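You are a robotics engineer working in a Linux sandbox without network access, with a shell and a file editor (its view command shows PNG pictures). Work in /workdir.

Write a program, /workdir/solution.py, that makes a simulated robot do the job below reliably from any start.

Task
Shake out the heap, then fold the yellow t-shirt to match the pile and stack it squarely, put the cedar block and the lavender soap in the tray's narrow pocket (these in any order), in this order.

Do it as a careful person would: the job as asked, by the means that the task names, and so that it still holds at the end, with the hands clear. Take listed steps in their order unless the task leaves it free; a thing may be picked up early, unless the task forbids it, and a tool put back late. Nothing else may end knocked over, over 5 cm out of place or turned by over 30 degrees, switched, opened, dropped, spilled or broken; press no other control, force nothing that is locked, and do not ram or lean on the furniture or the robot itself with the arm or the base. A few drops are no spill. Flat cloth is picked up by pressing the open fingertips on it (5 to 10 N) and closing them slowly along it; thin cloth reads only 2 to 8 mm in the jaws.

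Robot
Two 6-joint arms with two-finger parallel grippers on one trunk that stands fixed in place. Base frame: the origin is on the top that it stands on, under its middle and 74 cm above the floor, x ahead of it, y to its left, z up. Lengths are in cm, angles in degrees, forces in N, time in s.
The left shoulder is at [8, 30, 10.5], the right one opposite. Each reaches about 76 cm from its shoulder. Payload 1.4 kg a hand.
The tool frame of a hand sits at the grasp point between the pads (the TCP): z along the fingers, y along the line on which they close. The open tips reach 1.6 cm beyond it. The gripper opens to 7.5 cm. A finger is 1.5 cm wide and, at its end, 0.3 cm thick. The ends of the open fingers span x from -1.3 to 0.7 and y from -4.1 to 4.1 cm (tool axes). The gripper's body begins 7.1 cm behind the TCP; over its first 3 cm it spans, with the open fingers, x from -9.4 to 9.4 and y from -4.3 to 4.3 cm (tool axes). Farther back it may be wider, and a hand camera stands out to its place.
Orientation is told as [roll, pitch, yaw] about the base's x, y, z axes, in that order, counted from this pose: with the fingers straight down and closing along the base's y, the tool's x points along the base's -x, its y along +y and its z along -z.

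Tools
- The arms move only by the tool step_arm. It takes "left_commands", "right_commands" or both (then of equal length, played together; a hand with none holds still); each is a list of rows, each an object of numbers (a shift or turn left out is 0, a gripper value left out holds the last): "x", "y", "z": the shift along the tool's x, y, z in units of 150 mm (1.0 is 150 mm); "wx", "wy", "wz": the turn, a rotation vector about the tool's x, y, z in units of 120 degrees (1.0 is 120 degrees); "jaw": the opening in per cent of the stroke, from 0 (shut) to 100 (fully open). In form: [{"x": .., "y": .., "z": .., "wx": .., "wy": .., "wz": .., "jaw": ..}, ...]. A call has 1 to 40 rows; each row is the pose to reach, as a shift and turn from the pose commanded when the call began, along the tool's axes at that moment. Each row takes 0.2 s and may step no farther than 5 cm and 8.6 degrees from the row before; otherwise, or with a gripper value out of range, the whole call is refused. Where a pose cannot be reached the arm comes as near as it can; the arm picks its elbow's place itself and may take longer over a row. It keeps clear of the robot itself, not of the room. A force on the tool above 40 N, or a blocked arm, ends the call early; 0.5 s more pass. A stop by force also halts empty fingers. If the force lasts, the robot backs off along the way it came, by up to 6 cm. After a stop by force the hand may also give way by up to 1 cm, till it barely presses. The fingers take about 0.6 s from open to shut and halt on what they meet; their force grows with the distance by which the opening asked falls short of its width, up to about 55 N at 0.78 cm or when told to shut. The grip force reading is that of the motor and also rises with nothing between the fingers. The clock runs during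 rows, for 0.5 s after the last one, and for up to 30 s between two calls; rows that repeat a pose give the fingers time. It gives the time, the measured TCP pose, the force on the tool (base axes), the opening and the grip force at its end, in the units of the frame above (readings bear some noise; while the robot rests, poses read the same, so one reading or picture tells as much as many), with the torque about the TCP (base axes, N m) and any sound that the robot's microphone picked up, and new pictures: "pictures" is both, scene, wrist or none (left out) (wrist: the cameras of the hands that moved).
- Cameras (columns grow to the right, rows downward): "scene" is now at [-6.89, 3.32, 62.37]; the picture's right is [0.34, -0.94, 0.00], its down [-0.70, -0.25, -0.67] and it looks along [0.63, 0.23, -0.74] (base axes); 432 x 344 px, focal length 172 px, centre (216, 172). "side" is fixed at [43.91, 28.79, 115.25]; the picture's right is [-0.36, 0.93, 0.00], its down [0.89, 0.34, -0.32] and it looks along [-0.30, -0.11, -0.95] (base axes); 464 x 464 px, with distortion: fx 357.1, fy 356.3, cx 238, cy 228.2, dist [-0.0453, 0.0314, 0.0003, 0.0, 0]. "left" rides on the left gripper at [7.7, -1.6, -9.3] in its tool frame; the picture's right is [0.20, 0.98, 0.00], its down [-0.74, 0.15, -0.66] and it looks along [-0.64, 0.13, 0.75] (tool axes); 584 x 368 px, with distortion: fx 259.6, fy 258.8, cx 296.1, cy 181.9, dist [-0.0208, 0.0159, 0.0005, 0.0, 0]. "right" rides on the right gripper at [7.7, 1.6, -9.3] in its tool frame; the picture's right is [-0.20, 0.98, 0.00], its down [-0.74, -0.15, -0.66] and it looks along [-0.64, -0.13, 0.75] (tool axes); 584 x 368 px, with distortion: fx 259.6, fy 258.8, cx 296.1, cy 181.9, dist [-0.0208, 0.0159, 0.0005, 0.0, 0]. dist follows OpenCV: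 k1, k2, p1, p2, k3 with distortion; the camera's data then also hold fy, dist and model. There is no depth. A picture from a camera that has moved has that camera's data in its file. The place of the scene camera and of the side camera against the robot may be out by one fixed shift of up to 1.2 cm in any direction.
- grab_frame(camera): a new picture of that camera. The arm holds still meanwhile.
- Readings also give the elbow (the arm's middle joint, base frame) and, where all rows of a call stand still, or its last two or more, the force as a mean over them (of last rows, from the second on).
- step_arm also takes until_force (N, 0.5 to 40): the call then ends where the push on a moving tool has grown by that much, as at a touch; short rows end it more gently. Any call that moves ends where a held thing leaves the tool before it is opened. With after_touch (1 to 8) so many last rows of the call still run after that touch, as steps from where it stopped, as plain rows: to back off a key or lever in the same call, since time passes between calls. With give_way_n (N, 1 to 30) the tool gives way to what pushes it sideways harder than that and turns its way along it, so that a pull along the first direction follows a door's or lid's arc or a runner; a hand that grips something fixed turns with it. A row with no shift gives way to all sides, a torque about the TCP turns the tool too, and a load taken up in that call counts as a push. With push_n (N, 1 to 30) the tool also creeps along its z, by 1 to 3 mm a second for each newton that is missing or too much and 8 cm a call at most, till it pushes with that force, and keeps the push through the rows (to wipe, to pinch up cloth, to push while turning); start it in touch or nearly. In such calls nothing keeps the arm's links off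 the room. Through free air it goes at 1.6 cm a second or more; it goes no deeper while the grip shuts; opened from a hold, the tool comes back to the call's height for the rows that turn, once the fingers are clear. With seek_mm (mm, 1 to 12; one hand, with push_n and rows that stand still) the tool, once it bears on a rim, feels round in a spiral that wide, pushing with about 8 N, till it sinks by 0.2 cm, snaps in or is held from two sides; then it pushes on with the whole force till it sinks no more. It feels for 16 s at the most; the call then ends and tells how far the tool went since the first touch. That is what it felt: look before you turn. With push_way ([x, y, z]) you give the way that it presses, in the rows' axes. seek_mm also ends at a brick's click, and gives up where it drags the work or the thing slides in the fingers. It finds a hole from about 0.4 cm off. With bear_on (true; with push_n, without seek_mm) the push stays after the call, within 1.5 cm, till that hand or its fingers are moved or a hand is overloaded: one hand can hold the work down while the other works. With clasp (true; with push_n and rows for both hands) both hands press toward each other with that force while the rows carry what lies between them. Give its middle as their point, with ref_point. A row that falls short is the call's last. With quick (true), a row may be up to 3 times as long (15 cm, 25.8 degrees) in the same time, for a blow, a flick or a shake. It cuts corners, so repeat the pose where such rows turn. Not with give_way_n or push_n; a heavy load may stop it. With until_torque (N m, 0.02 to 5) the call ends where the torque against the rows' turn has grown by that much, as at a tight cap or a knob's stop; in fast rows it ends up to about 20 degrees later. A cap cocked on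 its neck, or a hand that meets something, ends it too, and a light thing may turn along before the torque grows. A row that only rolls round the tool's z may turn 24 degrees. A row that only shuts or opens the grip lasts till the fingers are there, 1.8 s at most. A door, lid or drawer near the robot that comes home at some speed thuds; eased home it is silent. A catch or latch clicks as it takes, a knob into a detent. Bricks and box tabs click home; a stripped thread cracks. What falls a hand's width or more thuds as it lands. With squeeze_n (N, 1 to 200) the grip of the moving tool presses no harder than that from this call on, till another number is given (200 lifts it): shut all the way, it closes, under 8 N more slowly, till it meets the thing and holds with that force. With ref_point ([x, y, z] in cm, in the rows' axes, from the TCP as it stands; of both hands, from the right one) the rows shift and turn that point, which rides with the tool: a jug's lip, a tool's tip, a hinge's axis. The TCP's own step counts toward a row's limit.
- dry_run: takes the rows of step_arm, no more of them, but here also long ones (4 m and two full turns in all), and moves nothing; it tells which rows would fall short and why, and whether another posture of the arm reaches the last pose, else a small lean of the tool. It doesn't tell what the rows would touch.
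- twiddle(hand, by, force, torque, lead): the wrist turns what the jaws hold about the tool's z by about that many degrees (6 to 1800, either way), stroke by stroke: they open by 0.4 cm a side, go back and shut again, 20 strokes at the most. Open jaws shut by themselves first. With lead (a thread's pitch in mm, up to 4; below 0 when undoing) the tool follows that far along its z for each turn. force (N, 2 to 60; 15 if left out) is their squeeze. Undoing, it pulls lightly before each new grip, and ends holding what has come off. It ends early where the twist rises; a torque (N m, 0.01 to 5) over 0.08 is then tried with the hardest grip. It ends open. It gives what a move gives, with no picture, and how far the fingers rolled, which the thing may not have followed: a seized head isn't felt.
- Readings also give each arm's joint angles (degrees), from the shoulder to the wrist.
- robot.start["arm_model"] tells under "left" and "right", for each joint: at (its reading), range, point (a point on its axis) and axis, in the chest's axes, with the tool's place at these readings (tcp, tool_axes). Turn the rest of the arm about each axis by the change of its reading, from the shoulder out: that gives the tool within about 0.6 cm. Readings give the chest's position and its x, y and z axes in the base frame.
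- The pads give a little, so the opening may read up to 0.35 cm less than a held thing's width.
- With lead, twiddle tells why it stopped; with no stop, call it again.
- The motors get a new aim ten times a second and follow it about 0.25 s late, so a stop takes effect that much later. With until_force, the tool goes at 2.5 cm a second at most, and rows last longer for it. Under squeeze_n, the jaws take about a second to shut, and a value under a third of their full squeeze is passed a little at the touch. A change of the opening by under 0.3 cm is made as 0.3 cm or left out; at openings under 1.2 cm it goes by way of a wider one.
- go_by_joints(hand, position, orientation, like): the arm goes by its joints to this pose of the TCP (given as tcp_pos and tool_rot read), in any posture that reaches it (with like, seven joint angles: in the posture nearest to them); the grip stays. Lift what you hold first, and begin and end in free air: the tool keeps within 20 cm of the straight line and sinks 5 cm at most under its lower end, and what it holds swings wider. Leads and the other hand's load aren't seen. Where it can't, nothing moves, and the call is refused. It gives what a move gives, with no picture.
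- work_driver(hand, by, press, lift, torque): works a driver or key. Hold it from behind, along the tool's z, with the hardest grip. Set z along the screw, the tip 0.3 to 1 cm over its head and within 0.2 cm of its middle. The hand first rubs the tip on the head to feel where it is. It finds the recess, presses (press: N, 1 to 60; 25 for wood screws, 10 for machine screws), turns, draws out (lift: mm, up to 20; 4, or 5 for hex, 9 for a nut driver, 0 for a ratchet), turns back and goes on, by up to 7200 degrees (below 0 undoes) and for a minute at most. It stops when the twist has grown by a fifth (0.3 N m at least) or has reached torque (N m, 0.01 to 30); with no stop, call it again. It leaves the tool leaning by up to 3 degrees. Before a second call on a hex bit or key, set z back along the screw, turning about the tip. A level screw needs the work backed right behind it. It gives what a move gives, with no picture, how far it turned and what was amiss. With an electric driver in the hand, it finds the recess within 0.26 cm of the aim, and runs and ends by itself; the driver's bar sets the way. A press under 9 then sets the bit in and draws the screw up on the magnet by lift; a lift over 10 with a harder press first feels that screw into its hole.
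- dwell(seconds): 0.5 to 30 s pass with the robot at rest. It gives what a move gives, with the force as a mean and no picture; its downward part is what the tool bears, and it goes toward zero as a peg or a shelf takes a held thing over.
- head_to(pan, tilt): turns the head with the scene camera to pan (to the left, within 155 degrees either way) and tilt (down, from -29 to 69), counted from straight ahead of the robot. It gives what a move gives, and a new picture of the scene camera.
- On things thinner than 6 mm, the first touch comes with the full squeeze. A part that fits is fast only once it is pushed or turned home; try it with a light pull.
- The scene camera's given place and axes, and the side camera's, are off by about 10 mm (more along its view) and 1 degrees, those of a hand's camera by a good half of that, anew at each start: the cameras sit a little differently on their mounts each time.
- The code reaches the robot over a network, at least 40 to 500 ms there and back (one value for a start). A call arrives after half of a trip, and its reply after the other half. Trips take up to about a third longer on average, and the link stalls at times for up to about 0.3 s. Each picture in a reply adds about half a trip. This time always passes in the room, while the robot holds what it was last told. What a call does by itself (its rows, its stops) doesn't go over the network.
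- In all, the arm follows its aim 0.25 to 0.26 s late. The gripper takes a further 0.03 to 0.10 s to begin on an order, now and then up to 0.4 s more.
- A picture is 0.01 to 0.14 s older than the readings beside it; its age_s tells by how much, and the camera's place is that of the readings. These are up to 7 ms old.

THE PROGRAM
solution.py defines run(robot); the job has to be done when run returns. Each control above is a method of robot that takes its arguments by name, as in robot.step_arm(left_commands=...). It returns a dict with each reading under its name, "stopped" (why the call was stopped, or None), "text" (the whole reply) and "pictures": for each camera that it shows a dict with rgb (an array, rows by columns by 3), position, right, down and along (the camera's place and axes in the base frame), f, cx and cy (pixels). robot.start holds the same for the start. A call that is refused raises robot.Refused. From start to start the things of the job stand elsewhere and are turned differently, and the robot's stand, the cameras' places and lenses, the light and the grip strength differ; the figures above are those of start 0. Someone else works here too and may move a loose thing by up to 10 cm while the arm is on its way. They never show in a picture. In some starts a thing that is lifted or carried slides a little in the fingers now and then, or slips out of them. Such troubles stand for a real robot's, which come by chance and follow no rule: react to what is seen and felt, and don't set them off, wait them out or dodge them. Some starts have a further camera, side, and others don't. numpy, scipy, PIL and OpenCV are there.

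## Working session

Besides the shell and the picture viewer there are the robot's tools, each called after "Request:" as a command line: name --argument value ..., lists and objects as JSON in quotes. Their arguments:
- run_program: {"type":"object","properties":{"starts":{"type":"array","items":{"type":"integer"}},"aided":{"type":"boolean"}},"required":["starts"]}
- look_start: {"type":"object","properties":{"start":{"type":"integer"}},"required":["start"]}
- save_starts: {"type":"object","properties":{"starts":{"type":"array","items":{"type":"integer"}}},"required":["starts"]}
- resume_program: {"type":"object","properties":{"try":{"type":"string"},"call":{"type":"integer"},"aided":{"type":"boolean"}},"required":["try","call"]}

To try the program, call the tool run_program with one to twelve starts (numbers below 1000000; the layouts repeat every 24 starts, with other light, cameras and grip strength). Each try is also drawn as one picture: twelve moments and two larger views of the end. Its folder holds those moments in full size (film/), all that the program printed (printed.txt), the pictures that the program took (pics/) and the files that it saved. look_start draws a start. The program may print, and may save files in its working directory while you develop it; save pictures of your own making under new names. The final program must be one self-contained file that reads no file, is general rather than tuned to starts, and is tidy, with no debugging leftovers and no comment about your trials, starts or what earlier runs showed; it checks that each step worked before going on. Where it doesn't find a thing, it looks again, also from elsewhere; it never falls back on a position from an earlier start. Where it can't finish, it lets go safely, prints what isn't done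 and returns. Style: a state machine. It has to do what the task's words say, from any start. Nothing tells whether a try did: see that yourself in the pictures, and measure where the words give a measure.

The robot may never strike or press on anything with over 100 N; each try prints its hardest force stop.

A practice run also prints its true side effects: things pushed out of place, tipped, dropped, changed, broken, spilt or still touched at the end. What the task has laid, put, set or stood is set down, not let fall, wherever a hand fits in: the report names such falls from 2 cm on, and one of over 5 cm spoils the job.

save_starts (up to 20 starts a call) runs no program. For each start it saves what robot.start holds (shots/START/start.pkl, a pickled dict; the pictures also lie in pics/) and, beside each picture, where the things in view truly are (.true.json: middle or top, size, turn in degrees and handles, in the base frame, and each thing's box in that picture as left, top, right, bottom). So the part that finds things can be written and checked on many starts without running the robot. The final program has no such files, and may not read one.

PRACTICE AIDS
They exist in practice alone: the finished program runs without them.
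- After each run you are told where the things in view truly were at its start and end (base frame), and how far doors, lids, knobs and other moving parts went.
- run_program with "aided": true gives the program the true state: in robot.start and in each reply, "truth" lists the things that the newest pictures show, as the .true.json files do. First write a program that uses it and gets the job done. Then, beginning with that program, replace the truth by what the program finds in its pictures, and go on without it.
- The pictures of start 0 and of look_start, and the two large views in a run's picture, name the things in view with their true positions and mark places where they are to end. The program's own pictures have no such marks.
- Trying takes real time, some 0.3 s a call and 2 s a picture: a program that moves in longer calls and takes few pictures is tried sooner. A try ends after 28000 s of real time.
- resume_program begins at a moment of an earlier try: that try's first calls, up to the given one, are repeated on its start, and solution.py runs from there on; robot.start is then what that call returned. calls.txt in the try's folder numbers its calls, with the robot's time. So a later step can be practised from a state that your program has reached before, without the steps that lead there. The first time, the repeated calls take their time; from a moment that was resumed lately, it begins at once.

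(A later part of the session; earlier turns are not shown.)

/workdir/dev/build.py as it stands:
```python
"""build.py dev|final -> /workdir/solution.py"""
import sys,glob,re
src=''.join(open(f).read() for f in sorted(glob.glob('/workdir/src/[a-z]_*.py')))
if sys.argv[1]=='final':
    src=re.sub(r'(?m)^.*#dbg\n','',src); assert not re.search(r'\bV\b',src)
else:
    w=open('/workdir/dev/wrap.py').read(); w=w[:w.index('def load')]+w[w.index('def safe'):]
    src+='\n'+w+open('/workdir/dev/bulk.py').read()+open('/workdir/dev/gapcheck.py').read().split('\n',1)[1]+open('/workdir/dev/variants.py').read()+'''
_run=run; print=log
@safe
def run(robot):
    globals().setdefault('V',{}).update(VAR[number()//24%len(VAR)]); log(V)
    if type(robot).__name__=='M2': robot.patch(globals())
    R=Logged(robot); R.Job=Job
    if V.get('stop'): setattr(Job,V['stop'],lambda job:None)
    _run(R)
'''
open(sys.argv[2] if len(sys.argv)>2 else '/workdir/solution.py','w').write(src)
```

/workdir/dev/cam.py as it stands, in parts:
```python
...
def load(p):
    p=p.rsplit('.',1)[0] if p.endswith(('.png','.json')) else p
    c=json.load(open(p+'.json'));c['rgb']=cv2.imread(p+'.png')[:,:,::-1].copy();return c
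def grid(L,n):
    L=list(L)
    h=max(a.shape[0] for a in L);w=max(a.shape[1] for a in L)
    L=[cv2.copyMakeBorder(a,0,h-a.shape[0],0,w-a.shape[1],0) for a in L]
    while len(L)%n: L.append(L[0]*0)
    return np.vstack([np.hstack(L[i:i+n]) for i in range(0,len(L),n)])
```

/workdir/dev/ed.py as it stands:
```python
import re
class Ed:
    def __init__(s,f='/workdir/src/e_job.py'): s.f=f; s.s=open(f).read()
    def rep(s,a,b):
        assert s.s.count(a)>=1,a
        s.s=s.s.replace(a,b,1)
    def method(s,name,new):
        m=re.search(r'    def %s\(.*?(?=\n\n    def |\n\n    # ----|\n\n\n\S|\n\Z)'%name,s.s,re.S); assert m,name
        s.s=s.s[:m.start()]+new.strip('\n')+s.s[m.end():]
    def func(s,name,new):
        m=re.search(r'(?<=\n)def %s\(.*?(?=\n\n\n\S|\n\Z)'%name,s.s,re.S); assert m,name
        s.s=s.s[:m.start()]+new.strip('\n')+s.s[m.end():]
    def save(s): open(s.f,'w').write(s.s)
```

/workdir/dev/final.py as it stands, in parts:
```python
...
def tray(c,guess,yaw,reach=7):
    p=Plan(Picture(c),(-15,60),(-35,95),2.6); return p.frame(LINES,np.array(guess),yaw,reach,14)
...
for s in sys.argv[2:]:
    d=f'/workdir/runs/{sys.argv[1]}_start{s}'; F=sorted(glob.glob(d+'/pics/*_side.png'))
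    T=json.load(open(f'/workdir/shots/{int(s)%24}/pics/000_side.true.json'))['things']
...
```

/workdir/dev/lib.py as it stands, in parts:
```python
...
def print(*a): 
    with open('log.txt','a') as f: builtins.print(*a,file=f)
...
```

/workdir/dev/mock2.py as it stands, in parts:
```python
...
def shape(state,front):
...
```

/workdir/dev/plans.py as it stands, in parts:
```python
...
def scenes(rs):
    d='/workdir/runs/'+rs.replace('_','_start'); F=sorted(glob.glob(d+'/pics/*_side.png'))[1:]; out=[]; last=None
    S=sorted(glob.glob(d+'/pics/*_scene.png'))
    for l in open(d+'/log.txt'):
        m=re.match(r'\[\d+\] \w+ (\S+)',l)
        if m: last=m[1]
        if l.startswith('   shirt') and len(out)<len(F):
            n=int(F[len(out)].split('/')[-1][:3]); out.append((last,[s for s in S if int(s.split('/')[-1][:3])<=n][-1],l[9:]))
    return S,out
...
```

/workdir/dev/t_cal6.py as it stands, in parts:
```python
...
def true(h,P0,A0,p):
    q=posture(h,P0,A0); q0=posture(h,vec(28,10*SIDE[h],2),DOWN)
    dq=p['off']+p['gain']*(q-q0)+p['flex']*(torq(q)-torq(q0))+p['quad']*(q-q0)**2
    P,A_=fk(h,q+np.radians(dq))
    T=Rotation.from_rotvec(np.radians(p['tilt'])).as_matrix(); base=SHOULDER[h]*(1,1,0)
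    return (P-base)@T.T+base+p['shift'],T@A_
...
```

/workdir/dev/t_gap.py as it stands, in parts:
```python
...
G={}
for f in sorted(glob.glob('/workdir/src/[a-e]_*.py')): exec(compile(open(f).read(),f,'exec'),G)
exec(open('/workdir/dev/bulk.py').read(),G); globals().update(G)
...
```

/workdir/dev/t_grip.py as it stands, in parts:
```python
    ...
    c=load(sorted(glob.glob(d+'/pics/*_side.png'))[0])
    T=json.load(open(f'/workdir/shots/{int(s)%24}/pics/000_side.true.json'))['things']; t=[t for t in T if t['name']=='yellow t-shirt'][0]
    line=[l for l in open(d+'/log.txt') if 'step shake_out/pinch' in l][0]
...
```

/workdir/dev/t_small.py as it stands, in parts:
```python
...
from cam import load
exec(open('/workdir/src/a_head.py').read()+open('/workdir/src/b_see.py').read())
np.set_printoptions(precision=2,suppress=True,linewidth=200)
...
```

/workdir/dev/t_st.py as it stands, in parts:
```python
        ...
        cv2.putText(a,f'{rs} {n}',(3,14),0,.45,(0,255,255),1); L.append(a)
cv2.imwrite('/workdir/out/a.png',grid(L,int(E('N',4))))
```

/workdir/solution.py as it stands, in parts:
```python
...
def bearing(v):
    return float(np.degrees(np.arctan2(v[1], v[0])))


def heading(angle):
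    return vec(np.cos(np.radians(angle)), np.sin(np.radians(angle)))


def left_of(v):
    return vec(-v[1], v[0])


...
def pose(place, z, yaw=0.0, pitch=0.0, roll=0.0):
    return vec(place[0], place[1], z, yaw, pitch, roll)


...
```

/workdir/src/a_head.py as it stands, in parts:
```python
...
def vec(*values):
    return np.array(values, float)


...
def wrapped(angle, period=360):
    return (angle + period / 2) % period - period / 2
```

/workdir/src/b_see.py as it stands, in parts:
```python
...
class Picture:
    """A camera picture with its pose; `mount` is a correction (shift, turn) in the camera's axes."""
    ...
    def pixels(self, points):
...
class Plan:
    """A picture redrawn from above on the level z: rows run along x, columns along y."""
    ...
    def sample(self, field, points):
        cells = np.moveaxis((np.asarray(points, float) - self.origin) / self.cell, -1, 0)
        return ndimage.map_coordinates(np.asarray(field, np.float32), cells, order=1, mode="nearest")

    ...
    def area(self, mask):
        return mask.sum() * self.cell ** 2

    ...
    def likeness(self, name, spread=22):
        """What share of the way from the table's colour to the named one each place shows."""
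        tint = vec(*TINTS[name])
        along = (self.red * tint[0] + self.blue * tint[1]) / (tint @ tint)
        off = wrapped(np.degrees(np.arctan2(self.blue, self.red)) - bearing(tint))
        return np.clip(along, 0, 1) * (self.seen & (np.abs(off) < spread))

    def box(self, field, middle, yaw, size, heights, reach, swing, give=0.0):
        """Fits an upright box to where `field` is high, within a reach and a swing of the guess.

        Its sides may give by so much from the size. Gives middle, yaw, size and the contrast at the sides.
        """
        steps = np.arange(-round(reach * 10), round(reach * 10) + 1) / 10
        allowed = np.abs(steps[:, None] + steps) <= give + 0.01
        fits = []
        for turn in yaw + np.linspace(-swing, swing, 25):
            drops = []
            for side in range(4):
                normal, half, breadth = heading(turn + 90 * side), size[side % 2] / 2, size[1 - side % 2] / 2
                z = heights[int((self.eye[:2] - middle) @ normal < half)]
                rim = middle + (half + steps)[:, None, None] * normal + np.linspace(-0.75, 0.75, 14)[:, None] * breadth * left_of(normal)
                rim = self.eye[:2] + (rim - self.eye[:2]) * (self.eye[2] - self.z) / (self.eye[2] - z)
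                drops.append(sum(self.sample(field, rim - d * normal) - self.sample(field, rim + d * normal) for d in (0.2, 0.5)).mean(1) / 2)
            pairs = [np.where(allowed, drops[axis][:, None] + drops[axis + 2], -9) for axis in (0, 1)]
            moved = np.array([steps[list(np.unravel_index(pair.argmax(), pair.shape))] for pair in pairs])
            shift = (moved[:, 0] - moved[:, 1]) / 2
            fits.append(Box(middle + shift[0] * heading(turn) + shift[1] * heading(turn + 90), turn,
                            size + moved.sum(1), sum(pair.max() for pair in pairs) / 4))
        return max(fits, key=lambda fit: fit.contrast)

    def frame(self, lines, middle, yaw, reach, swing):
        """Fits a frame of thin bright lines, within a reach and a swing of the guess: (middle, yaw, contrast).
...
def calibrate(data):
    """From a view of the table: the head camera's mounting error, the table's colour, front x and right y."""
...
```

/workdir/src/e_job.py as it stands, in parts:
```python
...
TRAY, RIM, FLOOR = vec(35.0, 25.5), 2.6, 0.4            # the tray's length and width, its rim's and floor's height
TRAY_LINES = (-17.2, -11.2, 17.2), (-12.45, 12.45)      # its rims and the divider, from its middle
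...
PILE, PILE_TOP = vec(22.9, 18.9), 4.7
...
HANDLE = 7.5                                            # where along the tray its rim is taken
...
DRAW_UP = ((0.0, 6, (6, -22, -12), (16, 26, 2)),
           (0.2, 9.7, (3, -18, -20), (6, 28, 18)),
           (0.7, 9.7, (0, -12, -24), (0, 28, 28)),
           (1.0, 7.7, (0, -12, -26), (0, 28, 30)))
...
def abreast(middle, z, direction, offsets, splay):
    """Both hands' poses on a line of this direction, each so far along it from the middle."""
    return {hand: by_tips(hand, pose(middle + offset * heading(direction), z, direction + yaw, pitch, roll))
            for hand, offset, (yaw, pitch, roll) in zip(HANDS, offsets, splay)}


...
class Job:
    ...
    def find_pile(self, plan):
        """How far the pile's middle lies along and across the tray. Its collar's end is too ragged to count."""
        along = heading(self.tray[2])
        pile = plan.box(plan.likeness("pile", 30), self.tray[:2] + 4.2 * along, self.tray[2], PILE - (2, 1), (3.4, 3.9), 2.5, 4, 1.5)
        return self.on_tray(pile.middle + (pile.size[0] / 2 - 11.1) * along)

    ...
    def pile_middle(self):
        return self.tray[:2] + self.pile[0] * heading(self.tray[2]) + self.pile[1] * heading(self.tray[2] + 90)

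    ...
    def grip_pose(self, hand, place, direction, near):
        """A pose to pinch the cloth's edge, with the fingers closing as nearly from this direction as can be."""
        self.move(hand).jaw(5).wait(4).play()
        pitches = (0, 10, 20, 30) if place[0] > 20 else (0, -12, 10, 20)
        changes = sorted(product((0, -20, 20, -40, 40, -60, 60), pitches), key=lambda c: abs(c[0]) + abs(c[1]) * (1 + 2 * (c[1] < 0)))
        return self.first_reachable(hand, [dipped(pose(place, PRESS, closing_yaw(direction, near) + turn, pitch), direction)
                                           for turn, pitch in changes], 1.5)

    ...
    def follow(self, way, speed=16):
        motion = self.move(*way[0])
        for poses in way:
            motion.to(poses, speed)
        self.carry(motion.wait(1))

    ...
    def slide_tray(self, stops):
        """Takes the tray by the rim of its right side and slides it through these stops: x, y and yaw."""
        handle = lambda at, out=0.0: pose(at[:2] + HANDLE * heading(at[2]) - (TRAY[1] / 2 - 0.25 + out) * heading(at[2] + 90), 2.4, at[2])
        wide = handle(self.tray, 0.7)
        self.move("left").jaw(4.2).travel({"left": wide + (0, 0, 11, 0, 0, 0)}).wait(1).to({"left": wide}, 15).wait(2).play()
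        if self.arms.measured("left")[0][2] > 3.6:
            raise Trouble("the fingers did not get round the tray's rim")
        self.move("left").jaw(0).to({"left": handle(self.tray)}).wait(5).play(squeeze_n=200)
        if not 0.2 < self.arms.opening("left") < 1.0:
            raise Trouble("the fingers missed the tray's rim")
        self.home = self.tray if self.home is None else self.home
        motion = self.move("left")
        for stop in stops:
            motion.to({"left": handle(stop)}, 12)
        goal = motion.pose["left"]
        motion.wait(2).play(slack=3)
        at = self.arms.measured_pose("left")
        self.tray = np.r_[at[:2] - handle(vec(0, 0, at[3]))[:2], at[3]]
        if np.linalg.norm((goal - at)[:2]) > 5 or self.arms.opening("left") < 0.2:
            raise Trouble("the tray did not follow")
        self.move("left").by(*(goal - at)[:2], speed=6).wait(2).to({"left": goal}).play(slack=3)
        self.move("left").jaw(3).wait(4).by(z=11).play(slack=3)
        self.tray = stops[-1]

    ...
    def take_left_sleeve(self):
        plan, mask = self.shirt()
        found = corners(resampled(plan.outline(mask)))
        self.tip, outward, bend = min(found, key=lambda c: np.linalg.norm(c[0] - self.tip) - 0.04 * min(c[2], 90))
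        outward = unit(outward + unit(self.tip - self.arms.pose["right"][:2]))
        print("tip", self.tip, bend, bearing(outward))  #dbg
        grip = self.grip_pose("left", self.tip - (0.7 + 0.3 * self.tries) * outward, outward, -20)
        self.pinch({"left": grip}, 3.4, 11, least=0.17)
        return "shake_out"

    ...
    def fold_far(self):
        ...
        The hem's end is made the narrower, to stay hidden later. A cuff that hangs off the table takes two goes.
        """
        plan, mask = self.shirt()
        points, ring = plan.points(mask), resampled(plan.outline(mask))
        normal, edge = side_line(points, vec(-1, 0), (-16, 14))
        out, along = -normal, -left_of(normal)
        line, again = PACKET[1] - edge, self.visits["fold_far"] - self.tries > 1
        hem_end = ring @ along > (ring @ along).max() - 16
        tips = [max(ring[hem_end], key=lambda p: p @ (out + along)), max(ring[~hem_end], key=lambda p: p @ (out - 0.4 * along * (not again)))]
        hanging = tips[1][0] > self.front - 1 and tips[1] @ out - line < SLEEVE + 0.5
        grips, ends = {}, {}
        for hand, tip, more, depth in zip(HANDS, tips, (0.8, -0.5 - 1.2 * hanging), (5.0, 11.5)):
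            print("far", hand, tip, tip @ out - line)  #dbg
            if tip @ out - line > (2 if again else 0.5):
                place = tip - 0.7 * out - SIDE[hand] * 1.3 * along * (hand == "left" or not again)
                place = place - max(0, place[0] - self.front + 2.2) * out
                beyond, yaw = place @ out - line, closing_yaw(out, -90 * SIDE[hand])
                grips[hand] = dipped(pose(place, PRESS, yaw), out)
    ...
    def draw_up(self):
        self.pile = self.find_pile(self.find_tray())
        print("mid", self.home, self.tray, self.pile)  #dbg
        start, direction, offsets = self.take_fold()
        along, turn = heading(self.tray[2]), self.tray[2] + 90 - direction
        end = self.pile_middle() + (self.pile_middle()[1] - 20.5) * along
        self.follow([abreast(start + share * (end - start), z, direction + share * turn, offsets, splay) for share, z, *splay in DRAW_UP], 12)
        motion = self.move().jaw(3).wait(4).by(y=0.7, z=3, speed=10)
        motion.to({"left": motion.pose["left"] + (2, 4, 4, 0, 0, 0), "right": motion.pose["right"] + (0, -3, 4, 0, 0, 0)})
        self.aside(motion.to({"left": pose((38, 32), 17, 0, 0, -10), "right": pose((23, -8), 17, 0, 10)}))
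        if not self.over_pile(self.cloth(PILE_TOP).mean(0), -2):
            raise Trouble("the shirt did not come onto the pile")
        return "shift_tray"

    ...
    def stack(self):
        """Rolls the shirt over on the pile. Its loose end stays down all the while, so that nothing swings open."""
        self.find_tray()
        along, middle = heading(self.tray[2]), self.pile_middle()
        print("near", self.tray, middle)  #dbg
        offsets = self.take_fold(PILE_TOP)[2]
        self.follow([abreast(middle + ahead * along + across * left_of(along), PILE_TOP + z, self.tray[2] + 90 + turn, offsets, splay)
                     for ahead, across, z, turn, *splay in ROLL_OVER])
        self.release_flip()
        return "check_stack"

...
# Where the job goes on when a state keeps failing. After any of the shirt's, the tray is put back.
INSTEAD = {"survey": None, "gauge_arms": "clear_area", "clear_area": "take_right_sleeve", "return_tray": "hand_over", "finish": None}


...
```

```bash
cd /workdir/dev; python3 - <<'E'
from ed import Ed
e=Ed('/workdir/src/b_see.py')
e.rep('''                rim = middle + (half + steps)[:, None, None] * normal + np.linspace(-0.75, 0.75, 14)[:, None] * breadth * left_of(normal)
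''','''                run = np.linspace(-0.75, 0.75, 14)[:, None] * breadth * left_of(normal)
                rim = middle + (half + steps)[:, None, None] * normal + run
''')
e.rep('''                drops.append(sum(self.sample(field, rim - d * normal) - self.sample(field, rim + d * normal) for d in (0.2, 0.5)).mean(1) / 2)
''','''                falls = [self.sample(field, rim - d * normal) - self.sample(field, rim + d * normal) for d in (0.2, 0.5)]
                drops.append(np.mean(falls, (0, 2)))
''')
e.save()
e=Ed('/workdir/src/e_job.py')
e.rep('''        along = heading(self.tray[2])
        pile = plan.box(plan.likeness("pile", 30), self.tray[:2] + 4.2 * along, self.tray[2], PILE - (2, 1), (3.4, 3.9), 2.5, 4, 1.5)
''','''        along, purple = heading(self.tray[2]), plan.likeness("pile", 30)
        pile = plan.box(purple, self.tray[:2] + 4.2 * along, self.tray[2], PILE - (2, 1), (3.4, 3.9), 2.5, 4, 1.5)
''')
e.rep('''        changes = sorted(product((0, -20, 20, -40, 40, -60, 60), pitches), key=lambda c: abs(c[0]) + abs(c[1]) * (1 + 2 * (c[1] < 0)))
''','''        changes = sorted(product((0, -20, 20, -40, 40, -60, 60), pitches), key=lambda c: abs(c[0]) + max(c[1], -3 * c[1]))
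''')
e.rep('''        handle = lambda at, out=0.0: pose(at[:2] + HANDLE * heading(at[2]) - (TRAY[1] / 2 - 0.25 + out) * heading(at[2] + 90), 2.4, at[2])
''','''        def handle(at, out=0.0):
            return pose(at[:2] + HANDLE * heading(at[2]) - (TRAY[1] / 2 - 0.25 + out) * heading(at[2] + 90), 2.4, at[2])

''')
e.rep('''        tips = [max(ring[hem_end], key=lambda p: p @ (out + along)), max(ring[~hem_end], key=lambda p: p @ (out - 0.4 * along * (not again)))]
''','''        tips = (max(ring[hem_end], key=lambda p: p @ (out + along)),
                max(ring[~hem_end], key=lambda p: p @ (out - 0.4 * along * (not again))))
''')
e.rep('''        self.follow([abreast(start + share * (end - start), z, direction + share * turn, offsets, splay) for share, z, *splay in DRAW_UP], 12)
''','''        self.follow([abreast(start + share * (end - start), z, direction + share * turn, offsets, splay)
                     for share, z, *splay in DRAW_UP], 12)
''')
e.rep('''        along, middle = heading(self.tray[2]), self.pile_middle()
''','''        along, middle, direction = heading(self.tray[2]), self.pile_middle(), self.tray[2] + 90
''')
e.rep('PILE_TOP + z, self.tray[2] + 90 + turn, offsets, splay)','PILE_TOP + z, direction + turn, offsets, splay)')
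e.rep('''"return_tray": "hand_over", "finish": None}''','''
           "return_tray": "hand_over", "finish": None}''')
e.s=e.s.replace('"take_right_sleeve", \n','"take_right_sleeve",\n')
e.rep('self.tip, outward, bend = min(','self.tip, outward, _ = min(')
e.rep('print("tip", self.tip, bend, bearing(outward))','print("tip", self.tip, bearing(outward))')
e.save()
E
python3 build.py dev; cd ..; FRONT=36.9 timeout 500 python3 dev/mock2.py 0 | tail -2; grep -E "^mid|^corner|^near|Error|^[a-z_]*: " /tmp/mock_start0/log.txt | cut -c1-120; cd dev; python3 build.py final; cp ../solution.py sol_053.py; python3 lint.py | grep -v unused; python3 -c "
import ast;ast.parse(open('/workdir/solution.py').read())"; grep -c dbg ../solution.py
```

```text
mock time 307.6
corner [ 31.82512615 -10.26876284] -42.28087818201335 [ 30.56737152  -9.12506126   0.7        -87.28087818  10.
mid [30.5 63.   2. ] [ 28.          19.56457095 -90.        ] [3.4 0. ]
near [ 28.  -5. -94.] [27.76282799 -8.39171777]
once: []
0
```

Request:
run_program --starts '[2018,2020,2021,2022,2024,2027,2028,2034,2036,2037,2038,2039]'

```text
start 2018: the program ran to its end; ended at 449 s after 173 calls; force stops 0; side effects: none; picture: runs/053_start2018/film.png
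truly, at the start (base frame, cm): yellow t-shirt middle [13.9, 5.1, 3.2], its own corners (two of the hem, then the upper outer ends) [[21.8, 5.5, 0.1], [14.6, 4.7, 0.1], [9.0, 15.0, 0.1], [19.3, -2.7, 0.1]], the middle of its top edge [5.5, 7.4, 0.5], 20% lying open; cedar block middle [23.2, -14.5, 1.0], turned 89.0 degrees; tray's narrow pocket top [1.3, 63.0, 0.4], turned 90.0 degrees; lavender soap middle [13.6, -18.6, 1.0], turned 63.0 degrees; folded t-shirt middle [18.9, 63.2, 3.6], turned 91.0 degrees; folded t-shirt middle [18.1, 63.1, 1.5], turned 89.0 degrees; drawer tray middle [15.5, 63.0, 1.3], turned 90.0 degrees
truly, at the end (base frame, cm): yellow t-shirt middle [20.7, 62.4, 5.8], its own corners (two of the hem, then the upper outer ends) [[15.6, 59.9, 5.3], [13.6, 69.0, 5.6], [18.0, 59.2, 6.2], [14.6, 63.1, 6.0]], the middle of its top edge [8.7, 61.8, 4.8], 29% lying open; cedar block middle [1.1, 66.6, 2.1], turned 94.0 degrees; tray's narrow pocket top [2.1, 63.1, 0.4], turned 89.0 degrees; lavender soap middle [1.1, 59.0, 1.5], turned -90.0 degrees
clear_area: the fingers missed the block
The shirt's edges lie within 1.4 cm of the pile's.

start 2020: the program ran to its end; ended at 422 s after 136 calls; force stops 0; side effects: none; picture: runs/053_start2020/film.png
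truly, at the start (base frame, cm): yellow t-shirt middle [24.5, 0.6, 3.2], its own corners (two of the hem, then the upper outer ends) [[31.5, 4.3, 0.1], [25.3, 0.6, 0.1], [15.9, 7.5, 0.1], [32.7, -4.1, 0.1]], the middle of its top edge [16.0, -0.8, 0.5], 21% lying open; cedar block middle [32.2, -18.3, 1.0], turned 82.0 degrees; tray's narrow pocket top [9.9, 58.2, 0.4], turned 90.0 degrees; lavender soap middle [24.0, -23.9, 1.0], turned 102.0 degrees; folded t-shirt middle [27.5, 58.3, 3.6], turned 90.0 degrees; folded t-shirt middle [26.7, 58.2, 1.5], turned 89.0 degrees; drawer tray middle [24.1, 58.1, 1.3], turned 90.0 degrees
truly, at the end (base frame, cm): yellow t-shirt middle [29.4, 57.9, 5.9], its own corners (two of the hem, then the upper outer ends) [[23.0, 56.0, 5.6], [22.5, 63.8, 5.4], [24.7, 54.2, 6.1], [23.5, 62.2, 6.0]], the middle of its top edge [18.0, 57.8, 4.8], 29% lying open; cedar block middle [10.2, 62.7, 1.5], turned 88.0 degrees; tray's narrow pocket top [10.5, 58.6, 0.4], turned 88.0 degrees; lavender soap middle [9.7, 55.0, 1.5], turned -91.0 degrees
The shirt's edges lie within 1.4 cm of the pile's.

start 2021: the program ran to its end; ended at 394 s after 159 calls; force stops 0; side effects: none; picture: runs/053_start2021/film.png
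truly, at the start (base frame, cm): yellow t-shirt middle [22.5, 1.1, 3.2], its own corners (two of the hem, then the upper outer ends) [[30.4, 0.5, 0.1], [23.1, 0.7, 0.1], [18.8, 11.5, 0.1], [26.9, -7.2, 0.1]], the middle of its top edge [14.5, 4.4, 0.5], 21% lying open; cedar block middle [33.6, -22.3, 1.0], turned 118.0 degrees; tray's narrow pocket top [10.7, 58.2, 0.4], turned 91.0 degrees; lavender soap middle [22.1, -19.7, 1.0], turned 118.0 degrees; folded t-shirt middle [28.3, 58.6, 3.6], turned 91.0 degrees; folded t-shirt middle [27.5, 58.4, 1.5], turned 90.0 degrees; drawer tray middle [24.9, 58.4, 1.3], turned 91.0 degrees
truly, at the end (base frame, cm): yellow t-shirt middle [30.8, 58.3, 5.9], its own corners (two of the hem, then the upper outer ends) [[23.0, 57.1, 5.4], [22.4, 63.9, 5.6], [28.1, 54.1, 6.1], [27.2, 62.1, 5.9]], the middle of its top edge [18.7, 57.8, 4.8], 28% lying open; cedar block middle [11.5, 62.7, 1.5], turned -92.0 degrees; tray's narrow pocket top [11.7, 59.0, 0.4], turned 88.0 degrees; lavender soap middle [11.2, 55.0, 1.5], turned -92.0 degrees
take_left_sleeve: the fingers caught too little cloth
take_left_sleeve: the fingers caught too little cloth
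The shirt's edges lie within 0.9 cm of the pile's.

start 2022: the program ran to its end; ended at 368 s after 137 calls; force stops 0; side effects: none; picture: runs/053_start2022/film.png
truly, at the start (base frame, cm): yellow t-shirt middle [14.8, 3.4, 3.2], its own corners (two of the hem, then the upper outer ends) [[22.7, 3.4, 0.1], [15.4, 3.0, 0.1], [10.3, 13.5, 0.1], [19.9, -4.6, 0.1]], the middle of its top edge [6.5, 6.1, 0.5], 20% lying open; cedar block middle [26.1, -18.9, 1.0], turned 100.0 degrees; tray's narrow pocket top [8.4, 58.7, 0.4], turned 91.0 degrees; lavender soap middle [18.1, -24.0, 1.0], turned 90.0 degrees; folded t-shirt middle [26.0, 59.1, 3.6], turned 91.0 degrees; folded t-shirt middle [25.2, 58.9, 1.5], turned 90.0 degrees; drawer tray middle [22.6, 58.9, 1.3], turned 91.0 degrees
truly, at the end (base frame, cm): yellow t-shirt middle [28.7, 58.9, 6.0], its own corners (two of the hem, then the upper outer ends) [[19.6, 55.3, 4.8], [20.6, 62.6, 5.7], [28.5, 59.8, 5.8], [24.1, 62.6, 7.3]], the middle of its top edge [16.9, 57.7, 4.8], 28% lying open; cedar block middle [9.1, 63.0, 1.5], turned -92.0 degrees; tray's narrow pocket top [9.4, 59.2, 0.4], turned 89.0 degrees; lavender soap middle [8.6, 55.5, 1.5], turned 88.0 degrees
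The shirt's edges lie within 1.1 cm of the pile's.

start 2024: the program ran to its end; ended at 369 s after 134 calls; force stops 0; side effects: none; picture: runs/053_start2024/film.png
truly, at the start (base frame, cm): yellow t-shirt middle [35.0, -0.3, 3.2], its own corners (two of the hem, then the upper outer ends) [[43.0, -0.5, 0.1], [35.7, -0.7, 0.1], [31.0, 10.0, 0.1], [39.8, -8.4, 0.1]], the middle of its top edge [26.9, 2.7, 0.5], 20% lying open; cedar block middle [36.6, -24.4, 1.0], turned 73.0 degrees; tray's narrow pocket top [13.3, 53.0, 0.4], turned 90.0 degrees; lavender soap middle [28.6, -26.4, 1.0], turned 76.0 degrees; folded t-shirt middle [30.9, 53.3, 3.6], turned 91.0 degrees; folded t-shirt middle [30.1, 53.1, 1.5], turned 89.0 degrees; drawer tray middle [27.5, 53.1, 1.3], turned 90.0 degrees
truly, at the end (base frame, cm): yellow t-shirt middle [33.3, 53.5, 6.0], its own corners (two of the hem, then the upper outer ends) [[25.3, 51.1, 5.4], [24.6, 61.9, 5.4], [31.2, 49.2, 6.3], [27.9, 60.1, 6.6]], the middle of its top edge [21.5, 54.6, 4.8], 28% lying open; cedar block middle [13.8, 57.4, 1.5], turned 89.0 degrees; tray's narrow pocket top [14.5, 53.7, 0.4], turned 88.0 degrees; lavender soap middle [13.7, 50.0, 1.5], turned 88.0 degrees
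The shirt's edges lie within 1.1 cm of the pile's.

start 2027: the program ran to its end; ended at 371 s after 137 calls; force stops 0; side effects: none; picture: runs/053_start2027/film.png
truly, at the start (base frame, cm): yellow t-shirt middle [34.6, -2.6, 3.2], its own corners (two of the hem, then the upper outer ends) [[42.2, -0.5, 0.1], [35.3, -2.8, 0.1], [27.7, 6.0, 0.1], [41.6, -8.9, 0.1]], the middle of its top edge [25.9, -2.1, 0.5], 20% lying open; cedar block middle [37.1, -24.0, 1.0], turned 81.0 degrees; tray's narrow pocket top [16.5, 53.6, 0.4], turned 90.0 degrees; lavender soap middle [29.6, -27.1, 1.0], turned 92.0 degrees; folded t-shirt middle [34.0, 54.0, 3.6], turned 91.0 degrees; folded t-shirt middle [33.3, 53.8, 1.5], turned 90.0 degrees; drawer tray middle [30.7, 53.7, 1.3], turned 90.0 degrees
truly, at the end (base frame, cm): yellow t-shirt middle [34.9, 53.0, 5.8], its own corners (two of the hem, then the upper outer ends) [[27.3, 50.0, 5.1], [28.0, 59.0, 5.5], [30.7, 48.7, 5.7], [29.2, 59.1, 6.4]], the middle of its top edge [22.8, 52.9, 3.7], 29% lying open; cedar block middle [17.0, 57.0, 1.5], turned 90.0 degrees; tray's narrow pocket top [17.2, 53.3, 0.4], turned 90.0 degrees; lavender soap middle [17.0, 49.2, 1.5], turned 89.0 degrees
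The shirt's edges lie within 1.3 cm of the pile's.

start 2028: the program ran to its end; ended at 340 s after 120 calls; force stops 0; side effects: none; picture: runs/053_start2028/film.png
truly, at the start (base frame, cm): yellow t-shirt middle [28.9, -11.4, 3.2], its own corners (two of the hem, then the upper outer ends) [[36.4, -13.8, 0.1], [29.4, -11.9, 0.1], [27.9, -0.4, 0.1], [31.2, -20.5, 0.1]], the middle of its top edge [21.9, -6.2, 0.5], 20% lying open; cedar block middle [39.6, -33.1, 1.0], turned 76.0 degrees; tray's narrow pocket top [15.8, 44.0, 0.4], turned 89.0 degrees; lavender soap middle [28.3, -35.6, 1.0], turned 84.0 degrees; folded t-shirt middle [33.3, 44.0, 3.6], turned 90.0 degrees; folded t-shirt middle [32.6, 43.9, 1.5], turned 88.0 degrees; drawer tray middle [30.0, 43.8, 1.3], turned 89.0 degrees
truly, at the end (base frame, cm): yellow t-shirt middle [36.2, 43.1, 6.0], its own corners (two of the hem, then the upper outer ends) [[29.3, 41.0, 5.3], [27.6, 50.6, 5.7], [33.1, 39.7, 6.2], [31.5, 46.3, 6.7]], the middle of its top edge [24.8, 41.9, 4.8], 27% lying open; cedar block middle [16.9, 53.0, 1.5], turned 87.0 degrees; tray's narrow pocket top [16.9, 44.6, 0.4], turned 87.0 degrees; lavender soap middle [16.3, 45.5, 1.5], turned 86.0 degrees
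The shirt's edges lie within 1.6 cm of the pile's.

start 2034: the program ran to its end; ended at 365 s after 138 calls; force stops 0; side effects: none; picture: runs/053_start2034/film.png
truly, at the start (base frame, cm): yellow t-shirt middle [20.5, 2.6, 3.2], its own corners (two of the hem, then the upper outer ends) [[27.8, 5.8, 0.1], [21.3, 2.5, 0.1], [12.5, 10.2, 0.1], [28.3, -2.7, 0.1]], the middle of its top edge [11.9, 1.9, 0.5], 21% lying open; cedar block middle [32.0, -19.9, 1.0], turned 88.0 degrees; tray's narrow pocket top [11.4, 58.5, 0.4], turned 90.0 degrees; lavender soap middle [22.3, -21.9, 1.0], turned 82.0 degrees; folded t-shirt middle [29.0, 58.9, 3.6], turned 91.0 degrees; folded t-shirt middle [28.2, 58.7, 1.5], turned 90.0 degrees; drawer tray middle [25.6, 58.6, 1.3], turned 90.0 degrees
truly, at the end (base frame, cm): yellow t-shirt middle [31.3, 59.6, 5.8], its own corners (two of the hem, then the upper outer ends) [[22.7, 57.4, 5.2], [25.0, 66.0, 5.5], [26.6, 56.8, 5.8], [26.1, 64.8, 6.4]], the middle of its top edge [18.8, 57.3, 4.8], 30% lying open; cedar block middle [11.9, 64.0, 1.5], turned 90.0 degrees; tray's narrow pocket top [12.3, 59.7, 0.4], turned 88.0 degrees; lavender soap middle [11.5, 56.3, 1.5], turned 89.0 degrees
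The shirt's edges lie within 1.8 cm of the pile's.

start 2036: the program ran to its end; ended at 381 s after 159 calls; force stops 0; side effects: none; picture: runs/053_start2036/film.png
truly, at the start (base frame, cm): yellow t-shirt middle [17.0, 6.7, 3.2], its own corners (two of the hem, then the upper outer ends) [[25.0, 6.6, 0.1], [17.7, 6.3, 0.1], [12.7, 16.8, 0.1], [22.0, -1.3, 0.1]], the middle of its top edge [8.8, 9.5, 0.5], 20% lying open; cedar block middle [34.6, -18.4, 1.0], turned 73.0 degrees; tray's narrow pocket top [11.3, 58.0, 0.4], turned 90.0 degrees; lavender soap middle [22.0, -20.5, 1.0], turned 73.0 degrees; folded t-shirt middle [28.9, 58.2, 3.6], turned 91.0 degrees; folded t-shirt middle [28.1, 58.1, 1.5], turned 89.0 degrees; drawer tray middle [25.5, 58.0, 1.3], turned 90.0 degrees
truly, at the end (base frame, cm): yellow t-shirt middle [31.4, 57.9, 6.0], its own corners (two of the hem, then the upper outer ends) [[25.4, 55.8, 5.4], [23.6, 65.1, 5.1], [28.8, 54.4, 6.5], [24.7, 63.0, 6.6]], the middle of its top edge [19.5, 58.5, 4.8], 29% lying open; cedar block middle [12.2, 62.5, 1.5], turned 88.0 degrees; tray's narrow pocket top [12.3, 58.5, 0.4], turned 88.0 degrees; lavender soap middle [11.8, 54.7, 1.5], turned 89.0 degrees
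The shirt's edges lie within 1.6 cm of the pile's.
hand_over: the fingers missed the soap

start 2037: the program ran to its end; ended at 434 s after 148 calls; force stops 0; side effects: none; picture: runs/053_start2037/film.png
truly, at the start (base frame, cm): yellow t-shirt middle [18.5, 2.8, 3.2], its own corners (two of the hem, then the upper outer ends) [[26.0, 5.3, 0.1], [19.2, 2.6, 0.1], [11.1, 11.1, 0.1], [25.8, -3.2, 0.1]], the middle of its top edge [9.8, 2.8, 0.5], 20% lying open; cedar block middle [33.8, -22.5, 1.0], turned 81.0 degrees; tray's narrow pocket top [11.3, 58.0, 0.4], turned 90.0 degrees; lavender soap middle [24.0, -22.9, 1.0], turned 84.0 degrees; folded t-shirt middle [28.9, 58.2, 3.6], turned 91.0 degrees; folded t-shirt middle [28.1, 58.1, 1.5], turned 89.0 degrees; drawer tray middle [25.5, 58.0, 1.3], turned 90.0 degrees
truly, at the end (base frame, cm): yellow t-shirt middle [32.9, 58.2, 5.9], its own corners (two of the hem, then the upper outer ends) [[26.6, 53.9, 5.3], [28.9, 66.6, 5.0], [28.6, 55.1, 5.3], [28.6, 62.1, 5.8]], the middle of its top edge [19.3, 58.6, 4.7], 31% lying open; cedar block middle [13.9, 63.2, 1.5], turned 86.0 degrees; tray's narrow pocket top [13.6, 59.6, 0.4], turned 85.0 degrees; lavender soap middle [13.2, 55.6, 1.5], turned 86.0 degrees
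The shirt's edges lie within 1.0 cm of the pile's.

start 2038: the program ran to its end; ended at 387 s after 147 calls; force stops 0; side effects: none; picture: runs/053_start2038/film.png
truly, at the start (base frame, cm): yellow t-shirt middle [29.7, 8.7, 3.2], its own corners (two of the hem, then the upper outer ends) [[37.5, 7.3, 0.1], [30.3, 8.2, 0.1], [27.1, 19.4, 0.1], [33.3, -0.1, 0.1]], the middle of its top edge [22.1, 12.8, 0.5], 20% lying open; cedar block middle [31.6, -18.8, 1.0], turned 108.0 degrees; tray's narrow pocket top [11.7, 64.2, 0.4], turned 88.0 degrees; lavender soap middle [23.7, -17.4, 1.0], turned 80.0 degrees; folded t-shirt middle [29.2, 63.7, 3.6], turned 88.0 degrees; folded t-shirt middle [28.5, 63.8, 1.5], turned 87.0 degrees; drawer tray middle [25.9, 63.6, 1.3], turned 88.0 degrees
truly, at the end (base frame, cm): yellow t-shirt middle [31.7, 63.6, 5.9], its own corners (two of the hem, then the upper outer ends) [[23.6, 64.3, 5.3], [24.3, 69.2, 5.4], [28.1, 58.6, 6.2], [25.2, 68.9, 6.3]], the middle of its top edge [19.9, 62.3, 4.8], 27% lying open; cedar block middle [13.4, 68.7, 1.5], turned -95.0 degrees; tray's narrow pocket top [12.9, 64.8, 0.4], turned 86.0 degrees; lavender soap middle [12.6, 60.9, 1.5], turned 86.0 degrees
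clear_area: the fingers missed the block
The shirt's edges lie within 1.7 cm of the pile's.

start 2039: the program ran to its end; ended at 351 s after 134 calls; force stops 0; side effects: none; picture: runs/053_start2039/film.png
truly, at the start (base frame, cm): yellow t-shirt middle [20.8, 2.1, 3.2], its own corners (two of the hem, then the upper outer ends) [[28.2, -0.8, 0.1], [21.3, 1.5, 0.1], [20.5, 13.1, 0.1], [22.6, -7.2, 0.1]], the middle of its top edge [14.2, 7.7, 0.5], 21% lying open; cedar block middle [32.9, -22.5, 1.0], turned 86.0 degrees; tray's narrow pocket top [11.9, 58.0, 0.4], turned 91.0 degrees; lavender soap middle [23.5, -23.9, 1.0], turned 79.0 degrees; folded t-shirt middle [29.5, 58.6, 3.6], turned 92.0 degrees; folded t-shirt middle [28.6, 58.4, 1.5], turned 91.0 degrees; drawer tray middle [26.1, 58.3, 1.3], turned 91.0 degrees
truly, at the end (base frame, cm): yellow t-shirt middle [31.9, 57.5, 5.9], its own corners (two of the hem, then the upper outer ends) [[23.9, 53.9, 5.4], [23.5, 62.8, 5.4], [29.3, 53.3, 6.3], [26.2, 60.4, 6.3]], the middle of its top edge [20.0, 56.5, 4.8], 27% lying open; cedar block middle [13.3, 61.8, 1.5], turned 90.0 degrees; tray's narrow pocket top [13.2, 58.2, 0.4], turned 90.0 degrees; lavender soap middle [13.1, 54.1, 1.5], turned 92.0 degrees
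The shirt's edges lie within 1.7 cm of the pile's.
```

```bash
cd /workdir/dev; ls ../runs/053_start2018/film ../runs/053_start2018; ls ../runs/053_start2018/pics | grep png | tail -32 | tr '\n' ' '; cat ../runs/053_start2018/pics/$(ls ../runs/053_start2018/pics | grep scene.json | tail -1) | head -c 600; python3 -c "
import cv2;print(cv2.imread('/workdir/runs/053_start2018/film.png').shape)"
```

```text
../runs/053_start2018:
calls.txt
film
film.png
pics
printed.txt
solution.py

../runs/053_start2018/film:
00_0s.png
01_33s.png
02_74s.png
03_99s.png
04_145s.png
05_226s.png
06_280s.png
07_356s.png
08_377s.png
09_402s.png
10_426s.png
11_449s.png
088_scene.png 090_scene.png 095_scene.png 100_scene.png 103_scene.png 106_scene.png 114_scene.png 116_scene.png 123_scene.png 124_scene.png 128_scene.png 134_scene.png 139_scene.png 142_scene.png 151_scene.png 152_scene.png 153_scene.png 155_scene.png 160_scene.png 162_scene.png 163_scene.png 165_scene.png 170_left.png 171_scene.png 173_scene.png 178_scene.png 180_scene.png 181_scene.png 183_scene.png 188_left.png 189_scene.png 191_scene.png {"position": [-9.9, 7.83, 62.7], "right": [0.7889, -0.6145, 0.0], "down": [-0.4426, -0.5682, -0.6937], "along": [0.4263, 0.5473, -0.7203], "f": 183.4, "cx": 216.0, "cy": 172.0, "age_s": 0.022}(1000, 1280, 3)
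```

View /workdir/runs/053_start2018/film.png

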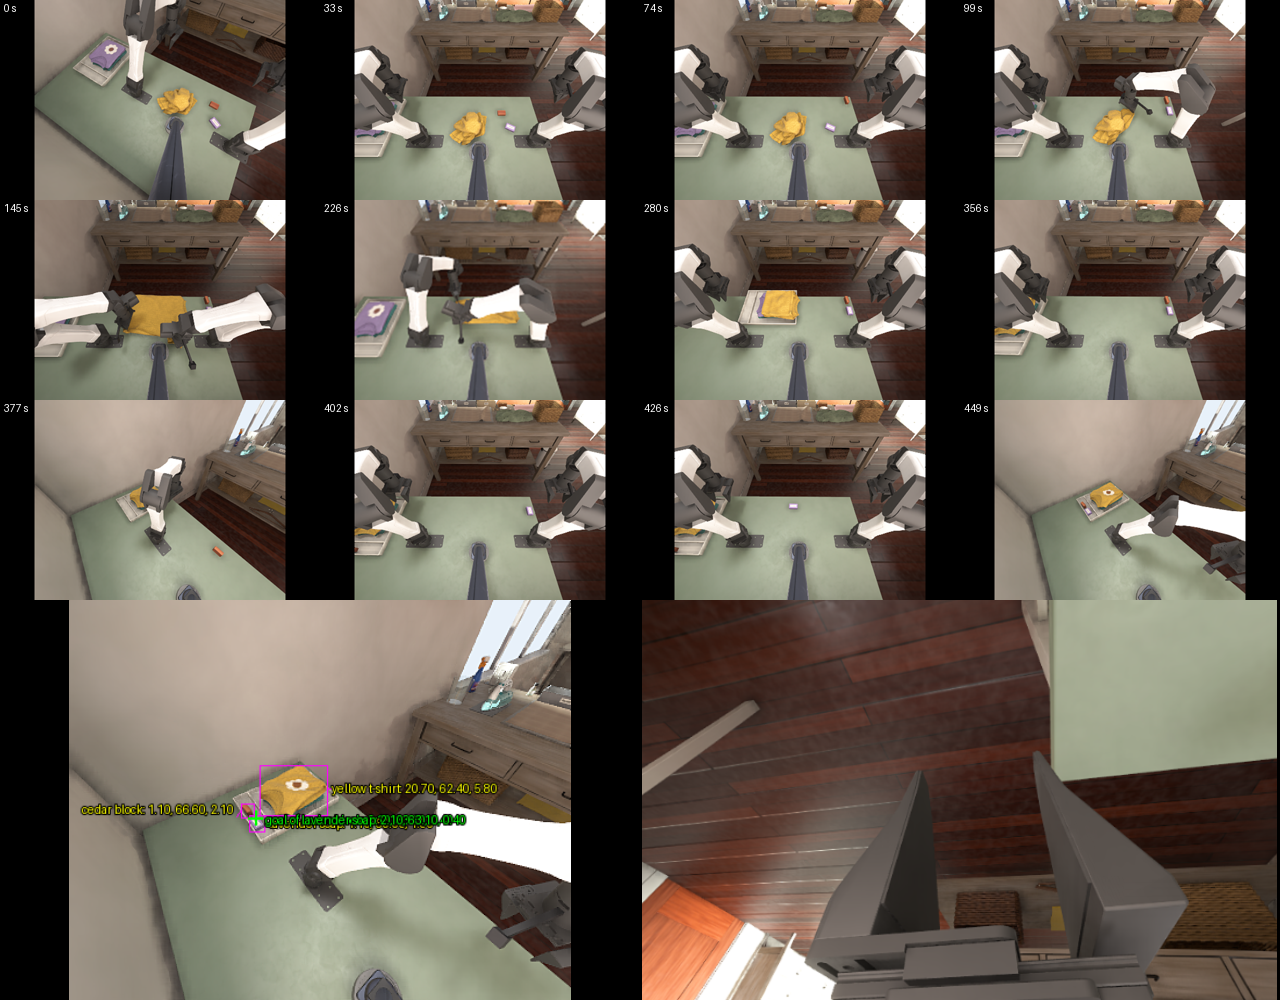

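```bash
cd /workdir/dev; cat > final2.py <<'E'
"""final2.py RUN starts.. -> out/a.png : for runs of the final build. Stack as the head saw it when near, in the tray's frame (pile's true outline red), and the last wrist view"""
import sys,glob,os,json
from cam import load,grid
G={}
for f in sorted(glob.glob('/workdir/src/[a-e]_*.py')): exec(compile(open(f).read(),f,'exec'),G)
globals().update({k:v for k,v in G.items() if k not in('load','grid')})
L=[];S=9
for s in sys.argv[2:]:
    d=f'/workdir/runs/{sys.argv[1]}_start{s}'; F=sorted(glob.glob(d+'/pics/*_scene.png'))
    mount,tint,front,right=calibrate(load(F[1]))
    T=json.load(open(f'/workdir/shots/{int(s)%24}/pics/000_side.true.json'))['things']
    tr=[t for t in T if t['name']=='drawer tray'][0]; pl=max([t for t in T if t['name']=='folded t-shirt'],key=lambda t:t['centre'][2])
    yaw=wrapped(tr['yaw']-90,180); off=np.array(pl['centre'][:2])-tr['centre'][:2]; off=np.array([off@heading(yaw),off@heading(yaw+90)]); py=wrapped(pl['yaw']-tr['yaw'],180)
    for f in F[::-1]:
        c=load(f)
        if abs(c['along'][1])>0.1: continue
        pic=Picture(c,mount); p=Plan(pic,(-4,55),(-35,48),2.6,tint)
        if p.area(p.likeness('shirt')[p.y<15]>0.5)>200: t=p.frame(TRAY_LINES,vec(28,-5),-94,5,14); break
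    else: print(s,'no stack'); continue
    a=np.arange(-14,20,1/S); b=np.arange(14,-14,-1/S); A,B=np.meshgrid(a,b)
    P=t.middle+A[...,None]*heading(t.yaw)+B[...,None]*heading(t.yaw+90)
    uv=pic.pixels(np.dstack([P,0*A+5.6])).astype(np.float32)
    im=cv2.remap(np.ascontiguousarray(c['rgb'][:,:,::-1]),uv[...,0],uv[...,1],cv2.INTER_CUBIC)
    p=Plan(pic,(-4,55),(-35,48),5.6,tint); m=p.sample((p.likeness('shirt')>np.where((p.rgb[...,1]>240)&(p.rgb[...,2]<225),.2,.5)),P)>0.5
    n,lab,st,_=cv2.connectedComponentsWithStats(m.astype(np.uint8)); m=ndimage.binary_fill_holes(lab==1+st[1:,4].argmax())
    Q=np.c_[A[m],B[m]]-off; u=Q@heading(py); v=Q@heading(py+90); q=lambda x:np.quantile(x,(.003,.997))
    e=np.r_[q(u)-(-11.45,11.45),q(v)-(-9.45,9.45)]*(-1,1,-1,1)
    txt='c%+.1f f%+.1f R%+.1f L%+.1f %.1fx%.1f f%.2f'%(*e,np.ptp(q(u)),np.ptp(q(v)),m.sum()/S**2/np.ptp(q(u))/np.ptp(q(v)))
    x=im.astype(np.float32); im=np.uint8(np.clip(x+0.8*(x-cv2.GaussianBlur(x,(0,0),14)).mean(2,keepdims=True),0,255))
    box=np.array([off+a*11.45*heading(py)+b*9.45*heading(py+90) for a,b in((1,1),(1,-1),(-1,-1),(-1,1))])
    cv2.polylines(im,[np.int32(np.c_[(box[:,0]+14)*S,(14-box[:,1])*S])],True,(0,0,255),1)
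    cv2.putText(im,s,(3,14),0,.5,(0,255,255),1); print(s,txt)
    w=cv2.imread(sorted(glob.glob(d+'/pics/*_left.png'))[-1]); w=cv2.resize(w[:300,70:520],None,fx=im.shape[0]/300,fy=im.shape[0]/300,interpolation=cv2.INTER_AREA)
    L.append(np.hstack([im,w]) if os.environ.get('WRIST') else im)
cv2.imwrite('/workdir/out/a.png',grid(L,2 if os.environ.get('WRIST') else 4))
E
rm -f ../out/a.png; WRIST=1 python3 final2.py 053 2018 2020 2021 2022 2024 2027 2028 2034 2036 2037 2038 2039
```

```text
2018 c-0.2 f-0.4 R+1.0 L+1.8 22.2x21.8 f0.91
2020 c-0.7 f+0.0 R+1.1 L+0.6 22.2x20.6 f0.96
2021 c-0.6 f+0.5 R+0.0 L+0.6 22.8x19.6 f0.93
2022 c-0.7 f+0.4 R+0.5 L+1.4 22.6x20.8 f0.89
2024 c-0.4 f-0.2 R+0.5 L+1.7 22.3x21.0 f0.91
2027 c+0.1 f-1.0 R+1.1 L-0.1 22.0x19.8 f0.96
2028 c-1.5 f+0.7 R+0.9 L-0.1 22.1x19.7 f0.95
2034 c-0.2 f+0.6 R+1.2 L+1.2 23.3x21.3 f0.91
2036 c-0.7 f+0.2 R+1.2 L+0.9 22.4x21.1 f0.93
2037 c+0.2 f+1.0 R+0.3 L+1.2 24.1x20.3 f0.94
2038 c-0.6 f+0.0 R+1.2 L+0.1 22.3x20.2 f0.88
2039 c-0.5 f-0.2 R+1.4 L-0.1 22.2x20.2 f0.90
```

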